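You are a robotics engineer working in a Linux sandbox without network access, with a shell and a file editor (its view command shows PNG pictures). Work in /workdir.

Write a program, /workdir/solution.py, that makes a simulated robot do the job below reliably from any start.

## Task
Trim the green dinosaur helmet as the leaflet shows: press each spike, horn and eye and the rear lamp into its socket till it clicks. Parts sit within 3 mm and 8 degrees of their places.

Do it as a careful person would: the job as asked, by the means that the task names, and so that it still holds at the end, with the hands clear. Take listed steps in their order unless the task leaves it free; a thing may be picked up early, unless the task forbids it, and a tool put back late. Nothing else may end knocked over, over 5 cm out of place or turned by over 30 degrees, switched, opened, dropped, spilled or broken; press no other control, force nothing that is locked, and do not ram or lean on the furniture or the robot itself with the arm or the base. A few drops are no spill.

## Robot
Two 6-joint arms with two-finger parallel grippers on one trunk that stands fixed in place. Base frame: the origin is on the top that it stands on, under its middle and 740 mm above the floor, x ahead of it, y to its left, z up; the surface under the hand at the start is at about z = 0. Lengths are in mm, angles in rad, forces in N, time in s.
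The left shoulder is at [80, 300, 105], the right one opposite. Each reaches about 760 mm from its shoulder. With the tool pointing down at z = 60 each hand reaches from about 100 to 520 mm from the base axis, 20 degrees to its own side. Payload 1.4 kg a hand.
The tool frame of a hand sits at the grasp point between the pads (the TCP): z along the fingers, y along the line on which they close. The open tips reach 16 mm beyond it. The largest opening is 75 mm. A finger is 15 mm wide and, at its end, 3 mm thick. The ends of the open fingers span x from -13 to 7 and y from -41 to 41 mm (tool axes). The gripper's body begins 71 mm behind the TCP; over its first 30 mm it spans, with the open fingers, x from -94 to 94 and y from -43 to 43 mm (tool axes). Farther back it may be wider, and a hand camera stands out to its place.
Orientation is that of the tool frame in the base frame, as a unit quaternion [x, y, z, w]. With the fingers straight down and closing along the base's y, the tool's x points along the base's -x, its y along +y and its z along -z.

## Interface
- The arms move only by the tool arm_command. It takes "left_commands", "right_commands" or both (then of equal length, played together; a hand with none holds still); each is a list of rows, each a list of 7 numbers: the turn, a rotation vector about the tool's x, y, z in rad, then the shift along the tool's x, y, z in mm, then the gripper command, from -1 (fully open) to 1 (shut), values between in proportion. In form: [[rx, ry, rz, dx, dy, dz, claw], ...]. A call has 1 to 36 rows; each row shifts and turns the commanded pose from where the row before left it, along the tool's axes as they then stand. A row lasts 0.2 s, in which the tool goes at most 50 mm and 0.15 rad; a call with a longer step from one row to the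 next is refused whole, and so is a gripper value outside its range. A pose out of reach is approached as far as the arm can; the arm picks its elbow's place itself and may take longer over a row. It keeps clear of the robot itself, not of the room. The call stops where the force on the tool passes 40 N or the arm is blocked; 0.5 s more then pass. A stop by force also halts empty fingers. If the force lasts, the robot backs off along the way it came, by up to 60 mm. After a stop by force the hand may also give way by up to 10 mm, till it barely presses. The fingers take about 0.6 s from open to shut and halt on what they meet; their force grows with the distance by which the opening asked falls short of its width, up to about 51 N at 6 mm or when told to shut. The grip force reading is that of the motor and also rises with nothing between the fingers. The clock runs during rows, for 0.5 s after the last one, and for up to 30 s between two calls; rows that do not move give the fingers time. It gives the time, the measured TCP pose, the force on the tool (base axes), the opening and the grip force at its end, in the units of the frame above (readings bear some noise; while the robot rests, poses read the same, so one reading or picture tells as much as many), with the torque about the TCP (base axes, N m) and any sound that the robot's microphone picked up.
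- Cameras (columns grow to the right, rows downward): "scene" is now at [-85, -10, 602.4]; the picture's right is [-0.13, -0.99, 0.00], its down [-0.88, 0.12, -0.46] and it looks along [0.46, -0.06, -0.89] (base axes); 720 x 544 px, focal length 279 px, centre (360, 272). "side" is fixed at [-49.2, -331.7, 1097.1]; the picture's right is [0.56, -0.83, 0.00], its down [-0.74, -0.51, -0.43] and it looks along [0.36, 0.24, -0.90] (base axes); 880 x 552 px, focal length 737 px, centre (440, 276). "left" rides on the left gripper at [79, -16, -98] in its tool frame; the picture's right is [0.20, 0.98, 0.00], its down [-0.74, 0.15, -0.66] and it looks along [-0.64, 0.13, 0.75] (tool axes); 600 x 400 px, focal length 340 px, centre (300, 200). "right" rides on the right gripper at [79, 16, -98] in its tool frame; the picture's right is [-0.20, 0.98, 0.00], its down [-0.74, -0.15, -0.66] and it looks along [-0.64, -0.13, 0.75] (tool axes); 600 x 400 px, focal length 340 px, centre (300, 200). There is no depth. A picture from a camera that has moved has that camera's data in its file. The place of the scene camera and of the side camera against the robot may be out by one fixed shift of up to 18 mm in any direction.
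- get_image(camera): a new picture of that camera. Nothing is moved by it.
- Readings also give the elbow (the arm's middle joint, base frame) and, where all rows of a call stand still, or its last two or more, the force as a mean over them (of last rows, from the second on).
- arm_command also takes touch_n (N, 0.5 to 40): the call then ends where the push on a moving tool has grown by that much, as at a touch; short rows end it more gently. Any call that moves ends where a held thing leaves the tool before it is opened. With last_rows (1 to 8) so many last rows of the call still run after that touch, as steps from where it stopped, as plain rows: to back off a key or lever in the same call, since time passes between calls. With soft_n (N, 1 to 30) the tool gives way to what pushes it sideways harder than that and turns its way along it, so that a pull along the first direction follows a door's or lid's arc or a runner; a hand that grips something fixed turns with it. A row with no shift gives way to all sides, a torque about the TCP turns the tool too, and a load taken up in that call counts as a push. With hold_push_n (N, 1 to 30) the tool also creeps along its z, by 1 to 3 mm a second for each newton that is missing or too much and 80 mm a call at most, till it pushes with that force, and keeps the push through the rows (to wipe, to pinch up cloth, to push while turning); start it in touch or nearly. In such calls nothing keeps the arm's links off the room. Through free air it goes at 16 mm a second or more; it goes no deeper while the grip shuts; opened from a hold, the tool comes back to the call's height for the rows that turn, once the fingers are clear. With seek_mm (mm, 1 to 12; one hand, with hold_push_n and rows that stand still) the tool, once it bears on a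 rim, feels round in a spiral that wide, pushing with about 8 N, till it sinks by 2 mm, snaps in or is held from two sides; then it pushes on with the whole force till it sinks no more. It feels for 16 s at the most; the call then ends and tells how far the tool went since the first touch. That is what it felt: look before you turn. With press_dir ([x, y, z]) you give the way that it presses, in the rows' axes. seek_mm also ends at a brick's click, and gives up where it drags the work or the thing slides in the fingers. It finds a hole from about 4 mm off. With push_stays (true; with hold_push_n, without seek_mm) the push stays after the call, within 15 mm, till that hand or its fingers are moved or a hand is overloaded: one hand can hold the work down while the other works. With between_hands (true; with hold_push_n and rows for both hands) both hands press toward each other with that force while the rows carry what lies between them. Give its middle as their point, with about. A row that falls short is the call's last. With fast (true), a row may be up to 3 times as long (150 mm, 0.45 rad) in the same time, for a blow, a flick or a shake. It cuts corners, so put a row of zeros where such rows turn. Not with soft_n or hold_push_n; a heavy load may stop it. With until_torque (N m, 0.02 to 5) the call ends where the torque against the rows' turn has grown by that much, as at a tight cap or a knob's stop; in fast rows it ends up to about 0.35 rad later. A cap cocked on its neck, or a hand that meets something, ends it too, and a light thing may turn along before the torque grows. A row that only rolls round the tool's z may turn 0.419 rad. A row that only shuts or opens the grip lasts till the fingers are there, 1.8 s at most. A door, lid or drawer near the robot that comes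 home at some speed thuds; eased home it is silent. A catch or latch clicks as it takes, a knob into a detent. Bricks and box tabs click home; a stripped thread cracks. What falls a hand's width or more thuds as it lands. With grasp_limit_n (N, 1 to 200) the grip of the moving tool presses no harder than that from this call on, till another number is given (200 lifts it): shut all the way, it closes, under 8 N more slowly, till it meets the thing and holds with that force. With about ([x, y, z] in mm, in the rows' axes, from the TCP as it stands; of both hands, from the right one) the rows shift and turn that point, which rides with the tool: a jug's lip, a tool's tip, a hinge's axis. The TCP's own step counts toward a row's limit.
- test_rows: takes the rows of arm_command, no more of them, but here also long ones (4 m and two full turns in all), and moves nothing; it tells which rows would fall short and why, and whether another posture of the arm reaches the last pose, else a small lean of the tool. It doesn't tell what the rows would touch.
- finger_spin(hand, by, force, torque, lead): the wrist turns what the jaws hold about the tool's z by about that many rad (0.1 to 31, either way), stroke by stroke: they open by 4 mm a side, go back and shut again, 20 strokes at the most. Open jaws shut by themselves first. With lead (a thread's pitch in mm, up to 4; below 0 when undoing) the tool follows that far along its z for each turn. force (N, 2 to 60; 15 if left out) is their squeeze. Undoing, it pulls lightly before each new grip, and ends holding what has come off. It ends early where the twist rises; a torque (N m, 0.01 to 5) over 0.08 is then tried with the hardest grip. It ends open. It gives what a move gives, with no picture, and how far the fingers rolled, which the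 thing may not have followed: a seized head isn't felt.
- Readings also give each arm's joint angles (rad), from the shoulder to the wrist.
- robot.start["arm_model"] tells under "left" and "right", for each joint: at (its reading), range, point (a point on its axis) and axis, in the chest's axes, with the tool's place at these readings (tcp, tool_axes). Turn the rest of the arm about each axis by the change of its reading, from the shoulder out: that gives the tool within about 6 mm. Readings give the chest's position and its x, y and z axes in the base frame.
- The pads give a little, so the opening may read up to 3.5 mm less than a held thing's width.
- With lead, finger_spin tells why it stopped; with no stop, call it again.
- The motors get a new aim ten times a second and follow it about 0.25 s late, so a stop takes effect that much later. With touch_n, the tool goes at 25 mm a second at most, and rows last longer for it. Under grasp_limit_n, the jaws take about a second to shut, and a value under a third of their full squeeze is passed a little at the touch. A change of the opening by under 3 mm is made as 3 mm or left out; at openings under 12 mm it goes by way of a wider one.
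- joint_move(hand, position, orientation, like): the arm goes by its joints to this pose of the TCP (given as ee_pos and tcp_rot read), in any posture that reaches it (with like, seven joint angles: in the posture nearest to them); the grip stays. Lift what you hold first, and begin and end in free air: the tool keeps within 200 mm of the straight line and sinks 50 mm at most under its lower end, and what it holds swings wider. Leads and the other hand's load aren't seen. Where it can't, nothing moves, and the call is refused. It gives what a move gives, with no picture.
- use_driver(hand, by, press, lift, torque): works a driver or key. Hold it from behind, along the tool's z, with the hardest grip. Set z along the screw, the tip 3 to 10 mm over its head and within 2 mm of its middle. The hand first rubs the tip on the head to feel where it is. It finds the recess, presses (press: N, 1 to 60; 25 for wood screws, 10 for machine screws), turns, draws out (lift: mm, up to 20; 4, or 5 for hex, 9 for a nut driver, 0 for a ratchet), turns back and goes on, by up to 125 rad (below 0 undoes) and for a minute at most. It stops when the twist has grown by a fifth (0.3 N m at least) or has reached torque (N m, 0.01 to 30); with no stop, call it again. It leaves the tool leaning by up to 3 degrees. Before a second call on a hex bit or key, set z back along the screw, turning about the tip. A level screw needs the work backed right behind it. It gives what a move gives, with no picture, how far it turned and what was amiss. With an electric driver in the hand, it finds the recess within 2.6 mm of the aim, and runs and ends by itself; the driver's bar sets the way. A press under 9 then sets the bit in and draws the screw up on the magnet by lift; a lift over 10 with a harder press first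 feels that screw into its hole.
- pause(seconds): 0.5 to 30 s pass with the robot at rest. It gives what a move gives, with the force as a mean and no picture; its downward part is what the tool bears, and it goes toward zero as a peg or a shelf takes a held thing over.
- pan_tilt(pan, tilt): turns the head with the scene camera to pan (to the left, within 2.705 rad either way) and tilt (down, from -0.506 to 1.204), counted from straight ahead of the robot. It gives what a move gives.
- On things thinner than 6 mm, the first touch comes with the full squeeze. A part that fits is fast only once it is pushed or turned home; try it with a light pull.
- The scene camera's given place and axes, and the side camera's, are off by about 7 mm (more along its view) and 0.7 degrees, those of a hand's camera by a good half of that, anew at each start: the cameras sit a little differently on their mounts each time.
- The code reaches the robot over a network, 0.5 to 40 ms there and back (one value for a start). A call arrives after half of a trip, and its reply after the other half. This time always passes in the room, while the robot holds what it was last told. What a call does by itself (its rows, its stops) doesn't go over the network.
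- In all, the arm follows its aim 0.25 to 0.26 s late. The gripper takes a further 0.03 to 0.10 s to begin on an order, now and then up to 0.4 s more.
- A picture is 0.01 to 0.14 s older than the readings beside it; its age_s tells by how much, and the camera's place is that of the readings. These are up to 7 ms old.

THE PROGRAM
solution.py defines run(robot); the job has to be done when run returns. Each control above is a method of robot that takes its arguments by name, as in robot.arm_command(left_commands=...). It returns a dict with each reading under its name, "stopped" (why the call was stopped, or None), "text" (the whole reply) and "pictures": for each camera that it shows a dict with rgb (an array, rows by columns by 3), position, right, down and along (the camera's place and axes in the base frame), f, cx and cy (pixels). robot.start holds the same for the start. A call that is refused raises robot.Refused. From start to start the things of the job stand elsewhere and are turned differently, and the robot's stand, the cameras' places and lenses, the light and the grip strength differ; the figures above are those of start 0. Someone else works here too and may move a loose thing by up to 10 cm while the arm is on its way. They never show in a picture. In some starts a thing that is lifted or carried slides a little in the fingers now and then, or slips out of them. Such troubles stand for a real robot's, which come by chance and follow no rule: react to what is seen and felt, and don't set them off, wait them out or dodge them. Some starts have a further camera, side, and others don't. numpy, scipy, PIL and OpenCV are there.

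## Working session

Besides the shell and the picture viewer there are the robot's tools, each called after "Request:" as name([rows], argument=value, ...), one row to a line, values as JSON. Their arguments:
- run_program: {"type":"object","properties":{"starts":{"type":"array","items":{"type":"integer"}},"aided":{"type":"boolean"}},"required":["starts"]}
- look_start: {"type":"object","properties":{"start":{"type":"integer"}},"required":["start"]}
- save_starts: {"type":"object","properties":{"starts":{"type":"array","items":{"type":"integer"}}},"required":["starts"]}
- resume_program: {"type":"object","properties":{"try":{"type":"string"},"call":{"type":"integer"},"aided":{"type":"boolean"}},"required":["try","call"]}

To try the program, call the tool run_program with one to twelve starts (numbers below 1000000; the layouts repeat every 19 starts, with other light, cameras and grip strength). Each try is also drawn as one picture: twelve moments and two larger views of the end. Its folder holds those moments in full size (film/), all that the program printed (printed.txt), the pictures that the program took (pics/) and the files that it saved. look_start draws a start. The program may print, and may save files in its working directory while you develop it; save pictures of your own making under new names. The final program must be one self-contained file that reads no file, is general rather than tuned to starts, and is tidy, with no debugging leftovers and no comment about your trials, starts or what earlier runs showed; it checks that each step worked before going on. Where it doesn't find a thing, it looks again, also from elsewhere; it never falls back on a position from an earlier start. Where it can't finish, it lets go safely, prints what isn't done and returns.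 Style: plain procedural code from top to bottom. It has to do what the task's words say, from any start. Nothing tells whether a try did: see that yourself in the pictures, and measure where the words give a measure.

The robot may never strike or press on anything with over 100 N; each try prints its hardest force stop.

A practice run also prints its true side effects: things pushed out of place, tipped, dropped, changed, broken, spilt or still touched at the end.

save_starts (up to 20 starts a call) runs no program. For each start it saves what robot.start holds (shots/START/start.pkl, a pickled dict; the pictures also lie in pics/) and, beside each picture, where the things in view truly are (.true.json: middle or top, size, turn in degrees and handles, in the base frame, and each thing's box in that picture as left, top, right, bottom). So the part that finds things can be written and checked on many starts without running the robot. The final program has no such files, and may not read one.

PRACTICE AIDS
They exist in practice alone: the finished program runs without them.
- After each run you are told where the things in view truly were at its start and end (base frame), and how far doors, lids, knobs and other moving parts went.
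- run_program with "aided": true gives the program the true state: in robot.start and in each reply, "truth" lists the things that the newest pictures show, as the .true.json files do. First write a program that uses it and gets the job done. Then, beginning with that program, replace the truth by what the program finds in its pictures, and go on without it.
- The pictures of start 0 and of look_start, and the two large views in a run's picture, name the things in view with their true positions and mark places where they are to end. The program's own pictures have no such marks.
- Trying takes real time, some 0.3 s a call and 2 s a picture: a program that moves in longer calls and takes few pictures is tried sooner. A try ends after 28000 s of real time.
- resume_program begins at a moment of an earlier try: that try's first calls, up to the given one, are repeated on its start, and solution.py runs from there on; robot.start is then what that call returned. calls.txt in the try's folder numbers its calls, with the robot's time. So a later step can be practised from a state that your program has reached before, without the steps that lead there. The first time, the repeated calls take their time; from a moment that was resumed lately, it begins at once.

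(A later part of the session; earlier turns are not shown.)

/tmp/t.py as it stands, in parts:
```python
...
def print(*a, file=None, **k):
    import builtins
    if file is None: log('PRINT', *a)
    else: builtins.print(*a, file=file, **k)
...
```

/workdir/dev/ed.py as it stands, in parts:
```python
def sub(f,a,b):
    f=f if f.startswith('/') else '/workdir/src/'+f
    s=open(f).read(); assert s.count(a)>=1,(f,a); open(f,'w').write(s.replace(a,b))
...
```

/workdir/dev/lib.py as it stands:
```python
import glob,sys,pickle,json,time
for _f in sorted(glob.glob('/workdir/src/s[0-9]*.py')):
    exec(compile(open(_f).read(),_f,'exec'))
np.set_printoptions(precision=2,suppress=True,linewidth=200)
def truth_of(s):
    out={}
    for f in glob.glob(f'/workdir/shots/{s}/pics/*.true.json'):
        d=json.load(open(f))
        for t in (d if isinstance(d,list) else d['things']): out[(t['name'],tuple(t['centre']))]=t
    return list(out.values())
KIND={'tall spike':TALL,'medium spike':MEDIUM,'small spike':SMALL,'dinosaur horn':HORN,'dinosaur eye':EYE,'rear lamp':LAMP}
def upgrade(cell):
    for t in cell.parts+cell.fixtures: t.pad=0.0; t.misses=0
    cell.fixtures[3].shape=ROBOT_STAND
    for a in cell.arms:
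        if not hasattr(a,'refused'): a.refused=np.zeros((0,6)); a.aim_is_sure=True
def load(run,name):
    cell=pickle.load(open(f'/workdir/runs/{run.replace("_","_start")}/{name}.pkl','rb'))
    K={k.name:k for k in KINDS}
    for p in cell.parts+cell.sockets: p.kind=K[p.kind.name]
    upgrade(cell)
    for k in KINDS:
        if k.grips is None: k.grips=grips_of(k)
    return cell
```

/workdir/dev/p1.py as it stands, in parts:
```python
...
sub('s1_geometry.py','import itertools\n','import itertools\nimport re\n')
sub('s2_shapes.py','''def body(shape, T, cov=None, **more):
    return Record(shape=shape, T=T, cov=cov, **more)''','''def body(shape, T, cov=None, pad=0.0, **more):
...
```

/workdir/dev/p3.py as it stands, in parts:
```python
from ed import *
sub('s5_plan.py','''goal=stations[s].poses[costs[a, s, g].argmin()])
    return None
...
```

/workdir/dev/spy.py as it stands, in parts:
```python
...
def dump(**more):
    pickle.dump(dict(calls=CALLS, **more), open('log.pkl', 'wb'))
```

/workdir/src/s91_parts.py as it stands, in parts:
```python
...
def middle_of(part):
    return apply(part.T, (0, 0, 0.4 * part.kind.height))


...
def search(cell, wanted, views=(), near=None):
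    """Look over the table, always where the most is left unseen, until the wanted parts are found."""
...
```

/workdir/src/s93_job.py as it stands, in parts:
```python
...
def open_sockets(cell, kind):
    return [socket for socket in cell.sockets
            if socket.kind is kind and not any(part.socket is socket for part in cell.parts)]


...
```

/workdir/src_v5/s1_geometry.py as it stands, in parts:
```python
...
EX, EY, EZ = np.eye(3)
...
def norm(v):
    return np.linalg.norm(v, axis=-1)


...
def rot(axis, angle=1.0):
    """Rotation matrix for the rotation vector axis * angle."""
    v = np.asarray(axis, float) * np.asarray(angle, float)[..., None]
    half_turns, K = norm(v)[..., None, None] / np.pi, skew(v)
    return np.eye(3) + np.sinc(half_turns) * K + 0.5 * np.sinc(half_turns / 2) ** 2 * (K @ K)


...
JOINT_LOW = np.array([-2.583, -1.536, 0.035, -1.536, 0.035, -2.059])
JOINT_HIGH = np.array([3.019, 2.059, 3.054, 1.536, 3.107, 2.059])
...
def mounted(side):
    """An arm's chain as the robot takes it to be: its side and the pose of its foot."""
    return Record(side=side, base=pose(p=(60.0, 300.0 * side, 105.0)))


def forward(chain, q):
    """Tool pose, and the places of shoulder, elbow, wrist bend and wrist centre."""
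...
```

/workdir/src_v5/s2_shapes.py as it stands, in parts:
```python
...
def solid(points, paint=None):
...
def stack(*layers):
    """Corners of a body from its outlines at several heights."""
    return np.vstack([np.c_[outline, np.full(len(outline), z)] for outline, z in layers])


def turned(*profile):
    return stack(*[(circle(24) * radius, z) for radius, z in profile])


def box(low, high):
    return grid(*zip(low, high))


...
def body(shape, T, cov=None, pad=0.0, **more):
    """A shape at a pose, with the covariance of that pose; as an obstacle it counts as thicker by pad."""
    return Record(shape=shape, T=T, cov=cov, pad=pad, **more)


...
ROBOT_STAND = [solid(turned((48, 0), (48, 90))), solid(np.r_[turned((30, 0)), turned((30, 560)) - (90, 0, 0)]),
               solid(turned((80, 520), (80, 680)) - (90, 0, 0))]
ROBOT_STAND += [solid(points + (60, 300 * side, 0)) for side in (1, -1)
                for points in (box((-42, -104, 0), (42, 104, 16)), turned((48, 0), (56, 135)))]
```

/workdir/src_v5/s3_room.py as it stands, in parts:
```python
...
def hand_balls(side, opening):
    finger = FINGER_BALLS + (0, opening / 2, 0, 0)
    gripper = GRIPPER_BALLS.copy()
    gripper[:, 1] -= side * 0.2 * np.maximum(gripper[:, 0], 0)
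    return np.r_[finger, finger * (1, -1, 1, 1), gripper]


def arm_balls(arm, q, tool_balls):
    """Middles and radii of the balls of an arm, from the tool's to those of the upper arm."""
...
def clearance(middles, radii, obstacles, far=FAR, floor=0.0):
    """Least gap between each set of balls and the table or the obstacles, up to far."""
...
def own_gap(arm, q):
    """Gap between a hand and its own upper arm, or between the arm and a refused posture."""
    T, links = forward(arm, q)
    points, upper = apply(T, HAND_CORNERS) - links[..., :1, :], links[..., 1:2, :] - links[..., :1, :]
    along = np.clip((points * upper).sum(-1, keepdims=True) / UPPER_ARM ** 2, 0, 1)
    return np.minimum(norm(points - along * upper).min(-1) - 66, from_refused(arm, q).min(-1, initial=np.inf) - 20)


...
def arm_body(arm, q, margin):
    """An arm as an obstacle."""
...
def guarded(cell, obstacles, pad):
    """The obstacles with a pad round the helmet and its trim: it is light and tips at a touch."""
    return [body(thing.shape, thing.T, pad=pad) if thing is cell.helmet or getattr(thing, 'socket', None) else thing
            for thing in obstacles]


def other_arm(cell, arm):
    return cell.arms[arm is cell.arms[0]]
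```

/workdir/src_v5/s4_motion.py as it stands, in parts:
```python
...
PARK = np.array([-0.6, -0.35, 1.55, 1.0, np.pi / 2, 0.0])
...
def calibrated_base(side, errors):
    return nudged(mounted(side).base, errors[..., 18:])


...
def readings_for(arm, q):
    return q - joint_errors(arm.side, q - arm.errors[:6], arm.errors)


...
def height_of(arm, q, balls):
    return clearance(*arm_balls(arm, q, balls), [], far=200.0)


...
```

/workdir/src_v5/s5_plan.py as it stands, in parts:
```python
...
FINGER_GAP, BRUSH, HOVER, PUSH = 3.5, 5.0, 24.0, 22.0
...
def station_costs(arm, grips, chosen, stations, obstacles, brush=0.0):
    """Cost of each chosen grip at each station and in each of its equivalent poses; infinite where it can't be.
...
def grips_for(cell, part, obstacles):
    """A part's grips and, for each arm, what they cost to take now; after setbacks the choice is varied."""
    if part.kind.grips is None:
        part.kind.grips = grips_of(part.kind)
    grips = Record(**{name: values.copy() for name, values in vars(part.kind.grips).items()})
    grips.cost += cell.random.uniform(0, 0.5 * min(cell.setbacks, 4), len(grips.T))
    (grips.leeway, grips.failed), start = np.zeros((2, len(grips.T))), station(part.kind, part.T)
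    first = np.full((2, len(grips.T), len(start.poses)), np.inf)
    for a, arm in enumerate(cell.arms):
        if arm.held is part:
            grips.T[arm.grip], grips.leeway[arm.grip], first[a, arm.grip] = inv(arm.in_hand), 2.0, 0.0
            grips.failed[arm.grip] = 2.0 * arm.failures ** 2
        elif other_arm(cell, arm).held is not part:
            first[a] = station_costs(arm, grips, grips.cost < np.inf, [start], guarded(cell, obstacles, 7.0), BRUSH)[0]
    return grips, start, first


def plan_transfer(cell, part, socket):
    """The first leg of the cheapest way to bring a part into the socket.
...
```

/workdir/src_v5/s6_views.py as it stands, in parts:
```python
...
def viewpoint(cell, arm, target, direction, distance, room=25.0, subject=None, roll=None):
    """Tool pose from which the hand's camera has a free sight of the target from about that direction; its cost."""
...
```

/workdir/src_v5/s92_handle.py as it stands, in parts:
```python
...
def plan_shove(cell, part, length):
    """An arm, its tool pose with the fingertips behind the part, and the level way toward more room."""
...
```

```bash
cd /workdir/dev; export OMP_NUM_THREADS=1; cat > k4.py <<'E'
import glob,re,os,numpy as np,collections
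out=collections.defaultdict(list)
for d in sorted(glob.glob('/workdir/runs/026_start*'))+sorted(glob.glob('/workdir/runs/018_start*')):
    L=open(d+'/trace.txt').read().split('\n')
    idx=[i for i,l in enumerate(L) if ' DELIVER ' in l or ' PICK ' in l or 'SETDOWN' in l]+[len(L)]
    for a,b in zip(idx,idx[1:]):
        if ' DELIVER ' not in L[a] or '->S' not in L[a]: continue
        blk=L[a:b]; click=any('snap' in l for l in blk); no=any('did not click' in l for l in blk); pop=any('pop' in l for l in blk)
        if not(click or no): continue
        seen=[float(re.search(r'seen \[(.*?)\]',l)[1].split()[2]) for l in blk if ' seen ' in l]
        k=L[a].split()[3]
        if seen: out[k,'no' if no else 'pop' if pop else 'ok'].append(seen[-1])
for k,v in sorted(out.items()): print(k,len(v),np.round(sorted(v) if len(v)<12 else np.percentile(v,[0,10,25,50,75,90,100]),1))
E
python k4.py; python k1.py 2>&1 | cut -c1-90 | sed -n '1,200p' | grep -v "^   0.*low  *[3-9]\." | head -70
```

```text
('eye', 'no') 15 [-11.2 -11.2 -11.  -10.2  -9.3  -9.   -8.1]
('eye', 'ok') 26 [-13.8 -11.9 -11.6 -10.9 -10.3  -9.6  -8.3]
('eye', 'pop') 4 [-12.4 -11.1 -10.9 -10.6]
('horn', 'no') 5 [-11.7 -10.5  -9.5  -7.7  -7.2]
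('horn', 'ok') 30 [-13.4 -12.4 -11.2 -10.5 -10.2  -9.8  -9.1]
('horn', 'pop') 3 [-12.2 -11.7 -10.3]
('lamp', 'ok') 14 [-11.2 -11.2 -11.  -10.8  -9.9  -9.6  -9. ]
('medium', 'ok') 40 [-13.6 -13.  -12.6 -10.8 -10.7 -10.5 -10.3]
('small', 'ok') 36 [-14.4 -13.7 -13.  -11.1 -10.5 -10.2  -9.9]
('tall', 'ok') 44 [-13.3 -12.9 -12.5 -11.4 -11.  -10.9 -10.8]
tall spike 44
medium spike 40
small spike 36
   026_46 #528 p45 plan 3.8 low 1.1 gap 3.7 F 15 z -10.3 
   018_32 #513 p55 plan 5.3 low 2.4 gap 5.1 F 19 z -10.5 
   026_49 #631 p45 plan 3.8 low 2.6 gap 5.2 F 16 z -10.1 
horn 39
   018_26 #751 p65 plan 0.0 low -2.7 gap 0.2 F 30 z -9.5 NO
   026_35 #620 p0 plan 0.8 low -1.9 gap 1.2 F 24 z -9.1 
   026_23 #685 p60 plan -0.1 low -1.5 gap 1.4 F 21 z -10.3 
   026_23 #659 p60 plan -0.1 low -1.5 gap 1.4 F 22 z -10.5 NO
   026_21 #646 p-10 plan 0.1 low -1.5 gap 1.4 F 28 z -11.7 NO
   026_21 #688 p-10 plan 0.1 low -1.4 gap 1.5 F 0 z  
   026_21 #598 p30 plan -1.5 low -1.3 gap 1.5 F 18 z -10.3 
   018_24 #632 p10 plan -0.2 low -1.3 gap 1.7 F 15 z -10.4 
   026_36 #910 p60 plan -0.1 low -1.2 gap 1.7 F 14 z -10.0 
   026_23 #773 p-30 plan -0.4 low -1.2 gap 1.7 F 18 z -10.7 
   026_35 #688 p60 plan -0.1 low -1.1 gap 1.7 F 19 z -10.5 
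   018_24 #588 p40 plan 1.1 low -0.9 gap 2.1 F 23 z -11.1 
eye 45
   026_34 #1162 p15 plan -1.7 low -5.0 gap -1.4 F 33 z -9.3 NO
   026_28 #910 p-15 plan -1.1 low -4.9 gap -1.5 F 30 z -9.1 NO
   026_34 #1224 p15 plan -1.7 low -4.9 gap -1.3 F 34 z -9.4 NO
   026_34 #1188 p15 plan -1.7 low -4.9 gap -1.3 F 30 z -10.4 NO
   026_28 #966 p-15 plan -1.1 low -4.8 gap -1.4 F 31 z -9.3 NO
   026_28 #936 p-15 plan -1.1 low -4.8 gap -1.4 F 34 z -8.9 NO
   026_34 #881 p-20 plan -1.3 low -4.5 gap -1.2 F 32 z -10.1 NO
   026_34 #826 p-20 plan -1.3 low -4.5 gap -1.2 F 34 z -10.2 NO
   026_34 #852 p-20 plan -1.3 low -4.4 gap -1.1 F 34 z -8.1 NO
   018_26 #964 p-15 plan -1.1 low -4.0 gap -0.7 F 22 z -12.4 
   018_24 #687 p-10 plan -0.9 low -3.4 gap -0.1 F 18 z -8.3 
   026_36 #982 p10 plan -1.2 low -3.0 gap 0.4 F 28 z -11.0 NO
   026_36 #956 p10 plan -1.2 low -3.0 gap 0.4 F 30 z -10.6 NO
   026_46 #817 p-25 plan -1.4 low -2.8 gap 0.5 F 15 z -10.9 
   026_36 #1012 p10 plan -1.2 low -2.8 gap 0.6 F 19 z -10.6 
   018_31 #964 p80 plan -0.3 low -2.6 gap 0.9 F 18 z -9.7 
   026_35 #771 p70 plan -1.7 low -2.2 gap 1.3 F 22 z -10.9 
   026_23 #899 p60 plan -1.1 low -2.0 gap 1.3 F 23 z -11.2 NO
   026_23 #966 p70 plan -0.8 low -1.9 gap 1.4 F 13 z -9.9 
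   026_36 #1092 p80 plan -0.7 low -1.7 gap 2.0 F 12 z -10.9 NO
   018_31 #922 p10 plan -1.2 low -1.7 gap 1.7 F 17 z -10.9 
   018_20 #877 p-15 plan -1.1 low -1.6 gap 1.7 F 18 z -9.1 
   026_37 #757 p-20 plan -1.3 low -1.5 gap 2.0 F 20 z -9.6 
   026_36 #1124 p80 plan -0.7 low -1.5 gap 2.1 F 12 z -11.2 NO
   018_24 #762 p65 plan -1.0 low -1.5 gap 2.1 F 17 z -10.4 
   018_32 #704 p30 plan 1.1 low -1.4 gap 2.1 F 28 z -11.2 NO
   018_32 #730 p30 plan 1.1 low -1.4 gap 2.1 F 25 z -11.1 
   026_34 #1360 p-45 plan -1.2 low -1.3 gap 2.1 F 18 z -12.3 
   018_19 #779 p-15 plan -1.1 low -1.2 gap 2.4 F 16 z -10.7 
   018_19 #737 p0 plan -0.2 low -1.1 gap 2.3 F 22 z -9.9 
   026_28 #839 p0 plan -0.2 low -0.8 gap 2.7 F 21 z -11.3 
   026_35 #981 p-45 plan -1.2 low -0.7 gap 2.5 F 18 z -10.4 
   026_34 #1285 p70 plan -0.8 low -0.6 gap 2.7 F 17 z -10.9 
   026_29 #954 p30 plan 1.1 low -0.5 gap 2.9 F 20 z -11.7 
   018_32 #863 p80 plan -0.7 low -0.4 gap 3.2 F 16 z -10.7 
   018_20 #790 p50 plan -1.1 low -0.2 gap 3.1 F 22 z -11.4 
   018_26 #873 p30 plan 1.1 low 0.0 gap 3.5 F 17 z -11.8 
   026_23 #820 p0 plan -0.2 low 0.2 gap 3.6 F 20 z -10.3 
   026_29 #901 p-35 plan 0.6 low 0.3 gap 3.5 F 16 z -11.0 
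   026_33 #809 p75 plan -0.6 low 0.6 gap 3.9 F 18 z -11.8 
   026_46 #867 p30 plan 1.1 low 1.0 gap 4.4 F 21 z -11.9 
   026_36 #1182 p75 plan 2.3 low 1.2 gap 4.7 F 13 z -11.8 
   026_33 #859 p-35 plan 1.5 low 1.7 gap 5.1 F 19 z -11.2 
lamp 14
   018_19 #845 p85 plan 2.1 low 0.6 gap 4.3 F 18 z -11.1 
   026_29 #1217 p85 plan 2.5 low 0.7 gap 3.9 F 16 z -11.2 
   018_20 #949 p85 plan 2.1 low 0.8 gap 4.4 F 19 z -10.0 
```

```bash
cd /workdir/dev; export OMP_NUM_THREADS=1; grep -n "PARK" ../src/*.py | cut -c1-150; cat exp8.py | head -50; cat > /tmp/a.py <<'E'
import sys; sys.path.insert(0,'/workdir/dev')
from lib import *
for P in ([-0.6, -0.35, 1.55, 1.0, np.pi / 2, 0.0],[-0.6,-0.05,1.05,1.35,np.pi/2,0],[-0.9,-0.05,1.05,1.35,np.pi/2,0],[-0.9,-0.1,1.3,1.2,np.pi/2,0],[-1.2,-0.1,1.3,1.2,np.pi/2,0]):
    T,l=forward(mounted(-1.),np.array(P)); print(P,'\n',T[:3,3],T[:3,2],l.round(0).tolist(), height_of(mounted(-1.),np.array(P),hand_balls(-1.,75.)))
print(JOINT_LOW,JOINT_HIGH)
for s in range(19):
    t=truth_of(s); l=[x for x in t if 'leaflet' in x['name']]
    print(s,[(x['centre'],x.get('turn')) for x in l][:1])
E
python /tmp/a.py
```

```text
../src/s4_motion.py:9:PARK = np.array([-0.6, -0.35, 1.55, 1.0, np.pi / 2, 0.0])
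../src/s4_motion.py:236:    folded = [np.r_[end[0], lift, PARK[2:4], end[4:]]
../src/s4_motion.py:288:    if norm((true_joints(arm) - PARK) * JOINT_LEVERS) > 60:
../src/s4_motion.py:289:        travel(cell, arm, forward(arm, PARK)[0])
../src/s90_fixtures.py:126:        follow(cell, arm, np.r_[rise, joint_line(rise[-1], PARK)], 35.0)
def run(robot):
    import pickle
    cell = Record(robot=robot, arms=[new_arm(name, robot.start) for name in SIDES], fixtures=[], clicked=False, setbacks=0, random=np.random.default_rng(0))
    for a in cell.arms: a.errors = 0 * a.errors
    raise_arms(cell)
    r, out = cell.random, []
    stand = [body(ROBOT_STAND, np.eye(4))]
    for label, parkq, arms, N in (('park', PARK, (0, 1), 260), ('alt', np.array([-1.3, 0.15, 1.3, 1.0, np.pi / 2, 0]), (0,), 200)):
        right = cell.arms[1]
        follow(cell, right, joint_line(true_joints(right), parkq), 35.0)
        for a in arms:
            arm, n = cell.arms[a], 0
            while n < N:
                rad, ang = r.uniform(65, 190), r.uniform(-0.6, 1.7)
                p = np.array([60 + rad * np.cos(ang), -300 + rad * np.sin(ang), 20.0])
                lean = r.normal(0, 0.4, 3) * (1, 1, 0)
                T = pose(rot(lean) @ rot(EZ, r.uniform(0, 7)) @ DOWN, p)
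                q = inverse(arm, shifted(T, np.linspace(130, 0, 12)[:, None] * EZ))
                if joint_margin(arm, q).min() < 0.03 or norm(lean) > 1.0: continue
                if clearance(*arm_balls(arm, q, hand_balls(arm.side, 75.)), stand, 30, -12).min() < -12: continue
                up = np.r_[q[0, 0], PARK[1:4], q[0, 4:]]
                path = np.r_[np.linspace(arm.aim, up, 13), np.linspace(up, q[0], 13)[1:-1], q]
                take_up(cell, arm)
                try: text = robot.test_rows(**{arm.name + '_commands': rows_through(arm, path).tolist()})['text']
                except robot.Refused as e: text = 'REFUSED ' + str(e)
                out.append((label, arm.side, path[1:], text, right.aim)); n += 1
    pickle.dump(out, open('reach.pkl', 'wb'))
[-0.6, -0.35, 1.55, 1.0, 1.5707963267948966, 0.0] 
 [ 311.29 -471.92  320.7 ] [ 0.67 -0.46 -0.59] [[77.0, -311.0, 105.0], [2.0, -260.0, 353.0], [172.0, -377.0, 498.0], [222.0, -411.0, 454.0]] 200.0
[-0.6, -0.05, 1.05, 1.35, 1.5707963267948966, 0] 
 [ 324.6  -481.02  351.37] [ 0.59 -0.4  -0.7 ] [[77.0, -311.0, 105.0], [66.0, -304.0, 369.0], [209.0, -402.0, 552.0], [252.0, -432.0, 500.0]] 200.0
[-0.9, -0.05, 1.05, 1.35, 1.5707963267948966, 0] 
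 [ 259.29 -551.13  351.37] [ 0.44 -0.56 -0.7 ] [[72.0, -316.0, 105.0], [64.0, -305.0, 369.0], [172.0, -441.0, 552.0], [205.0, -483.0, 500.0]] 200.0
[-0.9, -0.1, 1.3, 1.2, 1.5707963267948966, 0] 
 [ 265.21 -558.59  305.47] [ 0.42 -0.53 -0.74] [[72.0, -316.0, 105.0], [56.0, -295.0, 368.0], [184.0, -457.0, 512.0], [216.0, -496.0, 458.0]] 200.0
[-1.2, -0.1, 1.3, 1.2, 1.5707963267948966, 0] 
 [ 179.62 -607.69  305.47] [ 0.24 -0.63 -0.74] [[67.0, -319.0, 105.0], [58.0, -294.0, 368.0], [133.0, -487.0, 512.0], [151.0, -533.0, 458.0]] 200.0
[-2.58 -1.54  0.04 -1.54  0.04 -2.06] [3.02 2.06 3.05 1.54 3.11 2.06]
0 [([643.0, -367.0, 133.0], None)]
1 [([630.0, -371.0, 133.0], None)]
2 [([615.0, -446.0, 133.0], None)]
3 [([553.0, -517.0, 133.0], None)]
4 [([614.0, -547.0, 133.0], None)]
5 [([639.0, -413.0, 133.0], None)]
6 [([530.0, -474.0, 133.0], None)]
7 [([610.0, -576.0, 133.0], None)]
8 [([540.0, -415.0, 133.0], None)]
9 [([609.0, -469.0, 133.0], None)]
10 [([639.0, -467.0, 133.0], None)]
11 [([593.0, -465.0, 133.0], None)]
12 [([649.0, -293.0, 133.0], None)]
13 [([651.0, -454.0, 133.0], None)]
14 [([612.0, -480.0, 133.0], None)]
15 [([646.0, -521.0, 133.0], None)]
16 [([629.0, -449.0, 133.0], None)]
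17 [([635.0, -437.0, 133.0], None)]
18 [([618.0, -536.0, 133.0], None)]
```

```bash
cd /workdir; sed -n 112,197p src/s90_fixtures.py
```

```text
        taken = any(norm(part.T[:3, 3] - points.mean(0)) < 6 for part in cell.parts
                    if part.T is not None and not part.kind.round)
        if taken or 72 < area < 170:
            large.append(hole)
        if taken or 20 < area < 170:
            marks.append(mark(turned((6.0 if taken or area > 72 else 4.0, 0)) + hole, EZ, 'hole'))
    tray.holes, tray.shape = large, TRAY + marks


def raise_arms(cell):
    """Lift both hands straight up and draw them back, out of the way and out of the head's sight."""
    for arm in cell.arms:
        rise = joints_for(arm, shifted(tool_pose(arm), np.arange(10, 120, 10)[:, None] * EZ))
        rise = np.r_[[true_joints(arm)], rise[~np.isnan(rise).any(1)]]
        follow(cell, arm, np.r_[rise, joint_line(rise[-1], PARK)], 35.0)


# ---------------------------------------------------------------- looking with a hand

def take_shot(cell, arm):
    other = other_arm(cell, arm)
    return Record(arm=arm, q=arm.q, opening=arm.opening, other=arm_in_sight(other, true_joints(other)),
                  picture=cell.robot.get_image(camera=arm.name)['pictures'][arm.name])


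def view_of(cell, shot):
    """A hand's picture, placed by all that is known of its arm by now."""
    arm = shot.arm
    q, slopes = shot.q + joint_errors(arm.side, shot.q, arm.errors), camera_slopes(arm, shot.q)[1]
    hand = body(hand_shape(shot.opening), forward(arm, q)[0], spread(1e-5, 1e-3))
    upper_arm = body(arm_body(arm, q, 0.0).shape[-1:], np.eye(4))
    blockers = [(hand, 1.5), (upper_arm, 1.0), *zip(shot.other, (2.5, 5.0))] + [(thing, 0.0) for thing in cell.fixtures]
    view = new_view(shot.picture, hand.T @ camera_mount(arm.side, arm.errors),
                    slopes @ arm.errors_cov @ slopes.T + play_spread(slopes), blockers, cell.parts)
    view.hand = hand
    if arm.held is not None:
        arm.held.T = hand.T @ arm.in_hand
    return view


def look(cell, arm):
    return view_of(cell, take_shot(cell, arm))


def learn_from(cell, shot):
    """Add what a picture shows of the fingers, the helmet and the trays to the arm's sights."""
    arm, view = shot.arm, view_of(cell, shot)
    own = new_view(shot.picture, camera_mount(arm.side, arm.errors), arm.errors_cov[6:12, 6:12] + spread(0.001, 0.4), [])
    found = fit(own, body(view.hand.shape, np.eye(4), view.hand.cov), cell.random, 800)
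    if found.score > 0.65:
        arm.sights.append(Record(q=shot.q, thing=None, seen=inv(own.C) @ found.T, told=found.told / 3, misfit=None))
    for thing in [cell.helmet] + cell.trays:
        found = fit(view, thing, cell.random, 1000)
        if found.score > 0.45 and found.count > 120:
            arm.sights.append(Record(q=shot.q, thing=thing, seen=inv(view.C) @ found.T, told=found.told, misfit=None))
            adopt(view, thing, found)
            view.hand.T = view.C @ inv(camera_mount(arm.side, arm.errors))
    calibrate(cell)
    cell.jig.T = frame(cell.helmet.T[:3, 3] * (1, 1, 0), EZ, cell.helmet.T[:3, 0])


def study_cell(cell):
    """Look at the helmet from many postures and over the table; gives the shots."""
    shots, layer = [], body([solid(box((-50, -800, 0), (750, 550, 58)))], np.eye(4))
    for arm in cell.arms:
        side, middle = arm.side, cell.helmet.T[:3, 3]
        tour = [(middle + 70 * EZ, (x, y * side, z), distance, roll) for x, y, z, distance, roll in [
            (-0.5, 0.5, 1, 360, 0), (-1, 0.1, 0.9, 330, 1.2), (-0.6, 1, 0.7, 330, -1.2), (-0.1, 1, 0.45, 420, 0),
            (0.2, 1, 0.9, 330, 1.2), (0, 0.1, 1, 300, -1.2), (-0.6, -0.3, 1, 330, 0)]]
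        tour += [(middle + (x, y * side, 60), (-0.1, 0, 1), 330, None)
                 for x, y in ((150, 170), (-120, 150), (-100, 400), (130, 400))]
        for stop, (target, direction, distance, roll) in enumerate(tour):
            cell.fixtures.append(layer)
            goal = viewpoint(cell, arm, target, direction, distance, 60 if stop < 2 else 35, cell.helmet, roll)[0]
            try:
                if goal is not None:
                    travel(cell, arm, goal, opening=75.0 if stop < 3 else 11.0)
            except Setback:
                goal = None
            cell.fixtures.pop()
            if goal is not None:
                shots.append(take_shot(cell, arm))
                learn_from(cell, shots[-1])
        park(cell, arm)
    calibrate(cell, 4)
    return shots
```

```bash
cd /workdir/dev; export OMP_NUM_THREADS=1; cat > k5.py <<'E'
from lib import *
import re
D=pickle.load(open('/workdir/runs/027_start1/reach.pkl','rb'))
ok,no=[],[]
for label,side,path,text,rq in D:
    m=re.search(r'short: row (\d+)',text); ch=mounted(side); n=int(m[1])-1 if m else len(path)
    why='other' if 'other arm' in text else 'body' if m else 'ok'
    if m and n<23: continue
    Q=path[22:n+1]
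    own=own_gap(Record(side=side,base=ch.base,refused=np.zeros((0,6))),Q)
    mid,rad=arm_balls(ch,Q,hand_balls(side,75.))
    good=len(Q)-bool(m)
    ok+= [(mid[k],side,own[k]) for k in range(max(good-2,0),good)]
    if why=='body': no.append((mid[-1],side,own[-1],path[n]))
print(len(ok),len(no))
OK=np.array([o[0] for o in ok]); NO=np.array([o[0] for o in no]); own=np.array([o[2] for o in no]); sd=np.array([o[1] for o in no]); sk=np.array([o[1] for o in ok])
nb=len(rad)-10
# occupancy: which cells of space are never entered by balls in accepted rows but are in refused ones
for z in (20,40,60,90,120,150,180):
    print('z',z)
    xs=np.arange(0,190,10)
    for y in range(-150,-420,-15):
        P=np.c_[xs,np.full(len(xs),y),np.full(len(xs),z)]
        g=(norm(OK[:,None,:nb]-P[None,:,None])-rad[:nb]).min(-1)
        h=(norm(NO[:,None,:nb]-P[None,:,None])-rad[:nb]).min(-1)
        print(f'{y:5d}',' '.join(f'{min(v,99):2.0f}' if v>0 else ' .' for v in np.sort(g,0)[1]))
    if z>60: break
pickle.dump((OK,NO,own,sd,sk,rad),open('/tmp/k5.pkl','wb'))
E
python k5.py
```

```text
1376 217
z 20
 -150 12  4  2  .  .  .  .  .  .  .  .  .  .  .  .  .  .  .  .
 -165  7  .  .  .  4  1  .  .  .  .  .  .  .  .  .  .  .  .  .
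 -180 10  7  3  4  2  1  .  0  1  2  .  .  .  .  .  .  .  .  .
 -195 12 12 10 10 11 13 12 14  8  6  1  .  .  .  .  .  .  .  .
 -210 19 18 21 21 24 27 26 25 22 15  5  .  .  .  .  .  .  .  .
 -225 20 23 26 30 32 36 38 37 29 20 14  7  .  .  .  .  .  .  .
 -240 22 25 26 29 37 38 38 37 29 21 13  4  3  0  .  .  .  .  .
 -255 23 26 31 35 39 42 42 39 30 20 14  7  6  5  .  .  .  .  .
 -270 28 31 35 41 48 49 48 45 37 29 21 13  7  5  0  .  .  .  .
 -285 37 39 43 48 54 56 56 53 44 35 28 21 12  6  .  .  .  .  .
 -300 48 50 53 58 63 68 68 59 50 40 31 21 11  2  .  .  .  .  .
 -315 60 62 64 68 73 74 69 59 50 40 30 21 12  3  .  .  .  .  .
 -330 73 74 77 76 70 65 61 58 50 41 32 23 13  5  .  .  1  .  .
 -345 86 84 76 68 61 56 51 47 45 39 33 24 16  9  4  2  .  .  .
 -360 90 82 74 65 58 51 44 39 36 35 33 29 23 13  9  0  .  .  .
 -375 87 79 71 64 57 50 44 39 35 32 31 28 23 16 10  4  1  .  .
 -390 86 78 70 63 56 50 45 41 38 35 31 26 22 17 11  7  1  .  .
 -405 87 79 71 64 57 52 47 43 41 33 28 21 15 12 12  5  2  3  2
z 40
 -150  .  .  .  .  .  .  .  .  .  .  .  .  .  .  .  .  .  .  .
 -165  0  .  .  .  .  .  .  .  .  .  .  .  .  .  .  .  .  .  .
 -180  3  .  .  .  .  .  .  .  .  .  .  .  .  .  .  .  .  .  .
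 -195  1  3  .  .  5 10  8  6  4  4  .  .  .  .  .  .  .  .  .
 -210  2  8  9 13 17 15 16 18 17 12  4  .  .  .  .  .  .  .  .
 -225  4  9 12 12 16 19 18 19 17 17  9  1  .  .  .  .  .  .  .
 -240  3  7 10 17 20 19 19 18 19 18  8  .  .  .  .  .  .  .  .
 -255  4  9 16 21 26 24 25 26 22 14  8  2  .  .  .  .  .  .  .
 -270 12 16 22 30 34 35 33 33 28 22 16 10  3  .  .  .  .  .  .
 -285 24 27 32 38 45 45 45 43 38 32 26 17  9  0  .  .  .  .  .
 -300 37 40 44 49 55 58 57 53 48 38 29 19  9  0  .  .  .  .  .
 -315 51 53 57 61 65 64 59 54 49 41 32 22 13  4  .  .  .  .  .
 -330 66 67 70 68 61 55 49 45 41 36 29 21 13  8  0  .  .  .  .
 -345 80 76 67 58 51 45 39 35 33 30 24 18  9  2  .  .  .  .  .
 -360 81 72 64 55 46 38 30 24 21 20 21 15  9  3  .  .  .  .  .
 -375 78 69 60 52 44 37 29 22 16 13 12 13  7  2  .  .  .  .  .
 -390 75 67 58 50 42 35 28 23 20 18 16 12  7  .  1  .  .  .  .
 -405 75 67 59 51 44 36 30 25 22 21 16 12  4  .  .  .  .  .  .
z 60
 -150  .  .  .  .  .  .  .  .  .  .  .  .  .  .  .  .  .  .  .
 -165  .  .  .  .  .  .  .  .  .  .  .  .  .  .  .  .  .  .  .
 -180  .  .  .  .  .  .  .  .  .  .  .  .  .  .  .  .  .  .  .
 -195  .  .  .  .  .  .  .  .  .  .  .  .  .  .  .  .  .  .  .
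 -210  .  .  .  0  0  .  0  2  .  .  .  .  .  .  .  .  .  .  .
 -225  .  .  .  .  0  .  .  0  1  0  .  .  .  .  .  .  .  .  .
 -240  .  .  2  3  7  2  0  2  4  5  0  .  .  .  .  .  .  .  .
 -255  .  1  9 16 15 11 10 11  8  4  2  .  .  .  .  .  .  .  .
 -270  6 10 17 25 25 24 22 21 17 12 10  9  2  .  .  .  .  .  .
 -285 19 23 28 34 40 37 36 33 29 26 24 16  7  .  .  .  .  .  .
 -300 34 36 40 46 51 51 48 46 42 38 29 19 10  2  .  .  .  .  .
 -315 48 50 54 58 62 55 50 45 41 39 31 22 14  7  .  .  .  .  .
 -330 63 65 67 61 53 46 39 33 29 26 25 18  9  2  .  .  .  .  .
 -345 78 71 62 54 46 38 30 23 18 14 13 14  4  .  .  .  .  .  .
 -360 74 66 57 48 39 30 21 15 11  6  5  6  .  .  .  .  .  .  .
 -375 69 60 52 43 34 25 17 10  2  .  .  1  .  .  .  .  .  .  .
 -390 68 58 49 40 31 23 14  6  1  .  1  .  .  .  .  .  .  .  .
 -405 69 59 50 40 31 23 17 10  5  3  5  3  .  .  .  .  .  .  .
z 90
 -150  .  .  .  .  .  .  .  .  .  .  .  .  .  .  .  .  .  .  .
 -165  .  .  .  .  .  .  .  .  .  .  .  .  .  .  .  .  .  .  .
 -180  .  .  .  .  .  .  .  .  .  .  .  .  .  .  .  .  .  .  .
 -195  .  .  .  .  .  .  .  .  .  .  .  .  .  .  .  .  .  .  .
 -210  .  .  .  .  .  .  .  .  .  .  .  .  .  .  .  .  .  .  .
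 -225  .  .  .  .  .  .  .  .  .  .  .  .  .  .  .  .  .  .  .
 -240  .  .  .  5  1  .  .  .  .  .  .  .  .  .  .  .  .  .  .
 -255  2  2  6 12 10  5  3  2  1  .  .  .  .  .  .  .  .  .  .
 -270 11 10 13 18 21 19 18 15 10  6  5  4  .  .  .  .  .  .  .
 -285 22 22 24 28 32 34 33 28 23 19 16 12  3  .  .  .  .  .  .
 -300 36 36 37 40 45 48 45 41 35 32 24 17 10  2  .  .  .  .  .
 -315 50 50 51 54 57 53 47 41 36 29 23 20 13  6  .  .  .  .  .
 -330 64 64 65 59 51 43 36 30 23 19 13 10  7  3  .  .  .  .  .
 -345 77 69 61 52 44 35 27 20 13  8  3  .  .  .  .  .  .  .  .
 -360 70 61 53 44 37 28 22 13  5  .  .  .  .  .  .  .  .  .  .
 -375 65 56 46 37 28 20 13  5  .  .  .  .  .  .  .  .  .  .  .
 -390 63 53 43 33 24 14  5  .  .  .  .  .  .  .  .  .  .  .  .
 -405 62 53 43 33 24 14  5  .  .  .  .  .  .  .  .  .  .  .  .
```

```bash
cd /workdir/dev; export OMP_NUM_THREADS=1; cat > k6.py <<'E'
from lib import *
OK,NO,own,sd,sk,rad=pickle.load(open('/tmp/k5.pkl','rb'))
keep=own>8; print(keep.sum(),'of',len(NO), (sd[keep]>0).sum()); NO=NO[keep]; sd=sd[keep]
def boxgap(M,x0,x1,y0,y1,h):
    d=np.maximum(np.maximum(np.array([x0,y0,-100])-M,M-np.array([x1,y1,h])),0); return (norm(d)-rad).min(-1)
def cylgap(M,cx,cy,r,h):
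    d=np.stack([np.maximum(norm(M[...,:2]-(cx,cy))-r,0),np.maximum(M[...,2]-h,0)],-1); return (norm(d)-rad)[:,:-10].min(-1)
def trunk(M): return clearance(M,rad,[body(ROBOT_STAND[:3],np.eye(4))],99,-900)
tn,to=trunk(NO),trunk(OK); print('trunk',np.percentile(tn,[0,5,10,25,50]).round(),np.percentile(to,[0,1,2,10,50]).round())
def G(M,p): return np.minimum(boxgap(M,18,p[0],-404,p[1],p[2])-p[3],cylgap(M,p[4],p[5],p[6],p[7])-p[8])
def loss(p):
    a,b=np.minimum(G(NO,p),tn-p[9]),np.minimum(G(OK,p),to-p[9])
    return (1/(1+np.exp(-a/3))).mean()+2*(1/(1+np.exp(b/3))).mean(),(a>0).mean(),(b<0).mean()
r=np.random.default_rng(0); p=np.array([102,-196,16,10,60,-300,56,135,3,3.]); best=loss(p); print(best)
for i in range(2500):
    q=p+r.normal(0,4,10)*(r.random(10)<0.3); q[[3,8]]=np.maximum(q[[3,8]],0); l=loss(q)
    if l[0]<best[0]: p,best=q,l
print(p.round(),best)
a=np.minimum(G(NO,p),tn-p[9]); print(np.sort(a).round()[::3])
for s in (1,-1): print(s,(a[sd==s]>0).mean(),(sd==s).sum())
E
timeout 500 python k6.py
```

```text
157 of 217 123
trunk [-12.   5.  10.  27.  52.] [-11.  -3.   5.  25.  85.]
(np.float64(1.0425906663631808), np.float64(0.7006369426751592), np.float64(0.17151162790697674))
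[  78. -213.   37.   28.   95. -310.   15.  128.    0.  -10.] (np.float64(0.41514693479826337), np.float64(0.10828025477707007), np.float64(0.09883720930232558))
[-32. -20. -19. -19. -18. -16. -16. -15. -15. -14. -13. -13. -12. -12. -11. -11. -10. -10. -10. -10.  -9.  -9.  -8.  -8.  -8.  -8.  -7.  -7.  -7.  -7.  -6.  -6.  -6.  -6.  -5.  -4.  -4.  -4.  -3.
  -3.  -3.  -3.  -2.  -1.  -1.  -1.  -0.   0.   1.   2.   3.   9.  17.]
1 0.06504065040650407 123
-1 0.2647058823529412 34
```

```bash
cd /workdir/dev; export OMP_NUM_THREADS=1; sed -i '/^r=np.random/,$d' k6.py; cat >> k6.py <<'E'
for name,pl in [('now',box((-42,-104,0),(42,104,16)))]+[(f'box{h}',box((-42,-104,0),(42,104,h))) for h in (35,45,55,65)]+[(f'hull{h}',np.r_[box((-42,-104,0),(42,104,30)),turned((45,h))]) for h in (70,100,135)]:
    B=[body([solid(pl+(60,-300,0)),solid(turned((48,0),(56,135))+(60,-300,0))],np.eye(4))]
    a,b=clearance(NO[:,:-2],rad[:-2],B,99,-900),clearance(OK[:,:-2],rad[:-2],B,99,-900)
    print(name,'no',np.percentile(a,[10,25,50,75,90]).round(),'ok',np.percentile(b,[1,5,10,25,50]).round(),'auc',(a[:,None]<b).mean().round(3))
E
python k6.py; cd /workdir; cat dev/why.py | head -40
```

```text
157 of 217 123
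trunk [-12.   5.  10.  27.  52.] [-11.  -3.   5.  25.  85.]
now no [-4.  5. 15. 23. 28.] ok [-8. -3.  1. 10. 23.] auc 0.662
box35 no [-4.  1.  8. 13. 17.] ok [-8. -3.  0.  8. 19.] auc 0.753
box45 no [-6. -2.  2.  6. 10.] ok [-8. -4. -0.  7. 16.] auc 0.833
box55 no [-9. -7. -4. -0.  3.] ok [-8. -5. -2.  4. 13.] auc 0.904
box65 no [-17. -13.  -9.  -5.   0.] ok [-10.  -7.  -4.   1.  10.] auc 0.923
hull70 no [-8. -3.  3. 11. 16.] ok [-8. -3. -0.  8. 19.] auc 0.799
hull100 no [-19. -10.  -0.   7.  12.] ok [-13.  -7.  -2.   5.  16.] auc 0.824
hull135 no [-25. -15.  -5.   4.  10.] ok [-24. -15.  -7.   2.  14.] auc 0.819
from lib import *
def why(cell,part,top=3):
    obstacles=surroundings(cell,part); grips,start,first=grips_for(cell,part,obstacles)
    names=['helmet','jig','leaf','stand','tray0','tray1']+[p.kind.name for p in obstacles[6:]]
    for a,arm in enumerate(cell.arms):
        tot=first[a]+grips.cost[:,None]; order=np.argsort(tot.ravel())
        print(arm.name,np.isfinite(tot).sum())
        seen=set()
        for o in order[:np.isfinite(tot).sum()]:
            g,k=np.unravel_index(o,tot.shape); key=(round(grips.width[g]),round(grips.pitch[g]*2),k//4)
            if key in seen: continue
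            seen.add(key)
            if len(seen)>top: break
            T=start.poses[k]@grips.T[g]; q=inverse(arm,np.array([T,shifted(T,HOVER*EZ)]))
            gaps=gaps_apart(arm,q,grip_balls(arm,grips.width[g]),[[t] for t in obstacles],20.).min(0)
            print(f'  w{grips.width[g]:.0f} p{np.degrees(grips.pitch[g]):.0f} {tot[g,k]:.1f} post {posture_cost(arm,q[:1])[0]:.1f}',np.degrees(q[0]).round(0),{n:round(float(v)) for n,v in zip(['floor','own']+names,gaps) if v<15})
if __name__=='__main__':
  for run,name,kind in (('018_22','c208',MEDIUM),('018_30','c565',HORN)):
    cell=load(run,name)
    for a in cell.arms: a.q=readings_for(a,PARK); a.base=calibrated_base(a.side,a.errors)
    why(cell,loose_parts(cell,kind)[0],4)
```

```bash
cd /workdir; export OMP_NUM_THREADS=1; rm -rf src_v6; cp -r src src_v6; cd dev; python - <<'E'
from ed import *
sub('s4_motion.py',"PARK = np.array([-0.6, -0.35, 1.55, 1.0, np.pi / 2, 0.0])","PARK = np.array([-0.8, 0.0, 1.1, 1.3, np.pi / 2, 0.0])")
sub('s4_motion.py',"np.r_[end[0], lift, PARK[2:4], end[4:]]","np.r_[end[0], lift, 1.55, 1.0, end[4:]]")
sub('s2_shapes.py',"box((-42, -104, 0), (42, 104, 16))","box((-42, -104, 0), (42, 104, 56))")
sub('s5_plan.py',"""            first[a] = station_costs(arm, grips, grips.cost < np.inf, [start], guarded(cell, obstacles, 7.0), BRUSH)[0]
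""","""            around = guarded(cell, obstacles, 7.0) + [arm_body(other_arm(cell, arm), PARK, 0.0)]
            first[a] = station_costs(arm, grips, grips.cost < np.inf, [start], around, BRUSH)[0]
""")
E
cat > k7.py <<'E'
from why import *
def desc(p):
    if p is None: return None
    g, st = p.part.kind.grips, p.station
    return f"{p.part.kind.name} {p.arm.name} w{g.width[p.grip]:.0f} p{np.degrees(g.pitch[p.grip]):.0f} c{g.cost[p.grip]:.1f} ->{'X' if st is None else 'S' if st.socket else 'H' if st.holder else 'T'} {p.cost:.1f}"
for run in sys.argv[1:]:
    cell=load(run,'survey')
    for a in cell.arms: a.q=readings_for(a,PARK); a.base=calibrated_base(a.side,a.errors)
    for part in cell.parts:
        if part.T is None: print('lost',part.kind.name); continue
        if min(norm(part.T[:2,3]-(60,300*s)) for s in (1,-1))<150:
            print(run,part.kind.name,middle_of(part),part.T[:3,2],part.T[:3,1]); why(cell,part,3)
            print(desc(plan_transfer(cell,part,open_sockets(cell,part.kind)[0])))
            for _ in range(2):
              try: arm,b,way=plan_shove(cell,part,45.); print('shove',arm.name,way,(part.T@b)[:3,2])
              except Setback as e: print(e)
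            for a in cell.arms: print([round(float(viewpoint(cell,a,middle_of(part),rot(EZ,t)@d,205.,18.)[1]),1) for t in range(6) for d in ((0.25, 0, 1), (-0.6, 0.6, 1))])
E
python k7.py 026_41 026_49 018_22 018_30
```

```text
026_41 medium spike [ 143.54 -224.99    6.28] [0.82 0.58 0.03] [-0.03 -0.01  1.  ]
left 3
  w29 p-55 7.3 post 2.5 [ 77.  41.  75.  36.  71. -34.] {'floor': 2, 'helmet': 8, 'jig': 5, 'stand': 2}
right 0
medium spike left w29 p-55 c4.3 ->T 14.8
shove left [-0.17  0.99  0.  ] [ 0.27 -0.53 -0.81]
no way to grip or to push the medium spike
[3.7, 3.5, 3.4, 4.5, 3.7, 5.6, 4.1, inf, 4.6, 3.6, 5.5, 2.9]
[2.7, 3.4, 2.8, 4.1, 2.9, 3.4, 3.1, 4.0, 2.9, 3.1, 2.7, 3.6]
026_49 horn [ 142.16 -287.15   26.44] [ 0.01 -0.    1.  ] [ 0.12  0.99 -0.  ]
left 0
right 5
  w19 p-40 16.7 post 3.4 [-31.  11. 139.  70.  77.  16.] {'floor': 11, 'own': -3, 'jig': 8, 'stand': 13, 'tray1': 5}
horn right w19 p-40 c0.9 ->S 18.4
no way to grip or to push the horn
shove left [ 0.62 -0.78  0.  ] [ 0.05 -0.57 -0.82]
[inf, 3.8, 4.4, 6.0, 4.4, inf, 4.8, 6.4, inf, inf, inf, 2.7]
[inf, inf, inf, inf, inf, inf, inf, inf, inf, inf, inf, inf]
018_22 medium spike [ 145.17 -224.56    6.28] [0.83 0.56 0.01] [ 0.01 -0.02  1.  ]
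left 3
  w29 p-60 5.9 post 2.3 [ 78.  46.  64.  47.  71. -35.] {'floor': 0, 'helmet': 10, 'jig': 4, 'stand': 3}
right 0
medium spike left w29 p-60 c3.4 ->T 13.6
no way to grip or to push the medium spike
shove left [-0.29  0.96  0.  ] [ 0.2  -0.37 -0.91]
[3.8, 3.5, 3.4, 4.2, 3.8, 7.5, 3.9, inf, 5.1, 3.4, 5.2, 2.9]
[2.8, 3.5, 2.8, 3.9, 3.2, 3.4, 3.2, 4.0, 2.9, 3.3, 2.7, 3.4]
018_30 horn [ 150.19 -285.67   26.28] [0.02 0.   1.  ] [ 0.1  1.  -0. ]
left 0
right 6
  w19 p-40 16.2 post 3.3 [-30.  11. 138.  70.  78.  16.] {'floor': 10, 'own': -3, 'jig': 8, 'tray1': 5}
horn right w19 p-40 c0.9 ->S 18.0
shove left [ 0.25 -0.97  0.  ] [-0.06 -0.59 -0.81]
shove left [ 0.21 -0.98  0.  ] [-0.04 -0.63 -0.78]
[5.5, 4.2, 3.6, inf, 4.2, inf, 4.5, inf, 5.6, 4.5, inf, 3.6]
[inf, inf, inf, inf, inf, inf, inf, inf, inf, inf, inf, inf]
```

```bash
cd /workdir/dev; export OMP_NUM_THREADS=1; cat > /tmp/a.py <<'E'
import sys; sys.path.insert(0,'/workdir/dev')
from lib import *
for s in (3,11):
    for t in truth_of(s):
        if t['centre'][0]<230 or 'helmet' in t['name'] or 'tray' in t['name']: print(s,{k:v for k,v in t.items() if k not in('box','handles')})
E
python /tmp/a.py | cut -c1-200; ls ../shots/3/pics ../shots/11/pics | head -30; python - <<'E'
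import cv2,numpy as np,glob
ims=[]
for s in (3,11):
    f=glob.glob(f'/workdir/shots/{s}/pics/*scene.png')[0]; im=cv2.imread(f); ims.append(cv2.resize(im[130:480,300:700],None,fx=1.6,fy=1.6,interpolation=cv2.INTER_CUBIC))
cv2.imwrite('/tmp/v.png',np.hstack(ims))
E
```

```text
3 {'name': 'small spike', 'centre': [221.0, 59.0, 6.0], 'size': [12.0, 28.0, 37.0], 'yaw': -177.0, 'tilt': 90, 'foot_top_z': [0.0, 12.0]}
3 {'name': 'medium spike', 'centre': [150.0, -227.0, 6.0], 'size': [12.0, 28.0, 44.0], 'yaw': 62.0, 'tilt': 90, 'foot_top_z': [0.0, 12.0]}
3 {'name': 'medium spike', 'centre': [179.0, 13.0, 6.0], 'size': [12.0, 28.0, 44.0], 'yaw': 81.0, 'tilt': 90, 'foot_top_z': [0.0, 12.0]}
3 {'name': 'dinosaur horn', 'centre': [161.0, -473.0, 25.0], 'size': [19.0, 19.0, 50.0], 'yaw': 123.0, 'tilt': 0, 'foot_top_z': [0.0, 50.0]}
3 {'name': 'dinosaur eye', 'centre': [90.0, -53.0, 16.0], 'size': [27.0, 27.0, 31.0], 'yaw': 40.0, 'tilt': 0, 'foot_top_z': [0.0, 31.0]}
3 {'name': 'dinosaur helmet', 'centre': [320.0, -170.0, 78.0], 'size': [191.0, 235.0, 126.0], 'yaw': -90.0, 'tilt': 0, 'foot_top_z': [15.0, 141.0]}
11 {'name': 'small spike', 'centre': [180.0, 35.0, 6.0], 'size': [12.0, 28.0, 37.0], 'yaw': -38.0, 'tilt': 90, 'foot_top_z': [0.0, 12.0]}
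11 {'name': 'dinosaur horn', 'centre': [141.0, -286.0, 25.0], 'size': [19.0, 19.0, 50.0], 'yaw': -152.0, 'tilt': 0, 'foot_top_z': [0.0, 50.0]}
11 {'name': 'dinosaur eye', 'centre': [219.0, 230.0, 16.0], 'size': [27.0, 27.0, 31.0], 'yaw': -64.0, 'tilt': 0, 'foot_top_z': [0.0, 31.0]}
11 {'name': 'dinosaur eye', 'centre': [222.0, -593.0, 16.0], 'size': [27.0, 27.0, 31.0], 'yaw': 54.0, 'tilt': 0, 'foot_top_z': [0.0, 31.0]}
11 {'name': 'dinosaur helmet', 'centre': [320.0, -170.0, 78.0], 'size': [191.0, 235.0, 126.0], 'yaw': -90.0, 'tilt': 0, 'foot_top_z': [15.0, 141.0]}
../shots/11/pics:
000_left.json
000_left.png
000_left.true.json
000_right.json
000_right.png
000_right.true.json
000_scene.json
000_scene.png
000_scene.true.json
000_side.json
000_side.png
000_side.true.json

../shots/3/pics:
000_left.json
000_left.png
000_left.true.json
000_right.json
000_right.png
000_right.true.json
000_scene.json
000_scene.png
000_scene.true.json
000_side.json
000_side.png
000_side.true.json
```

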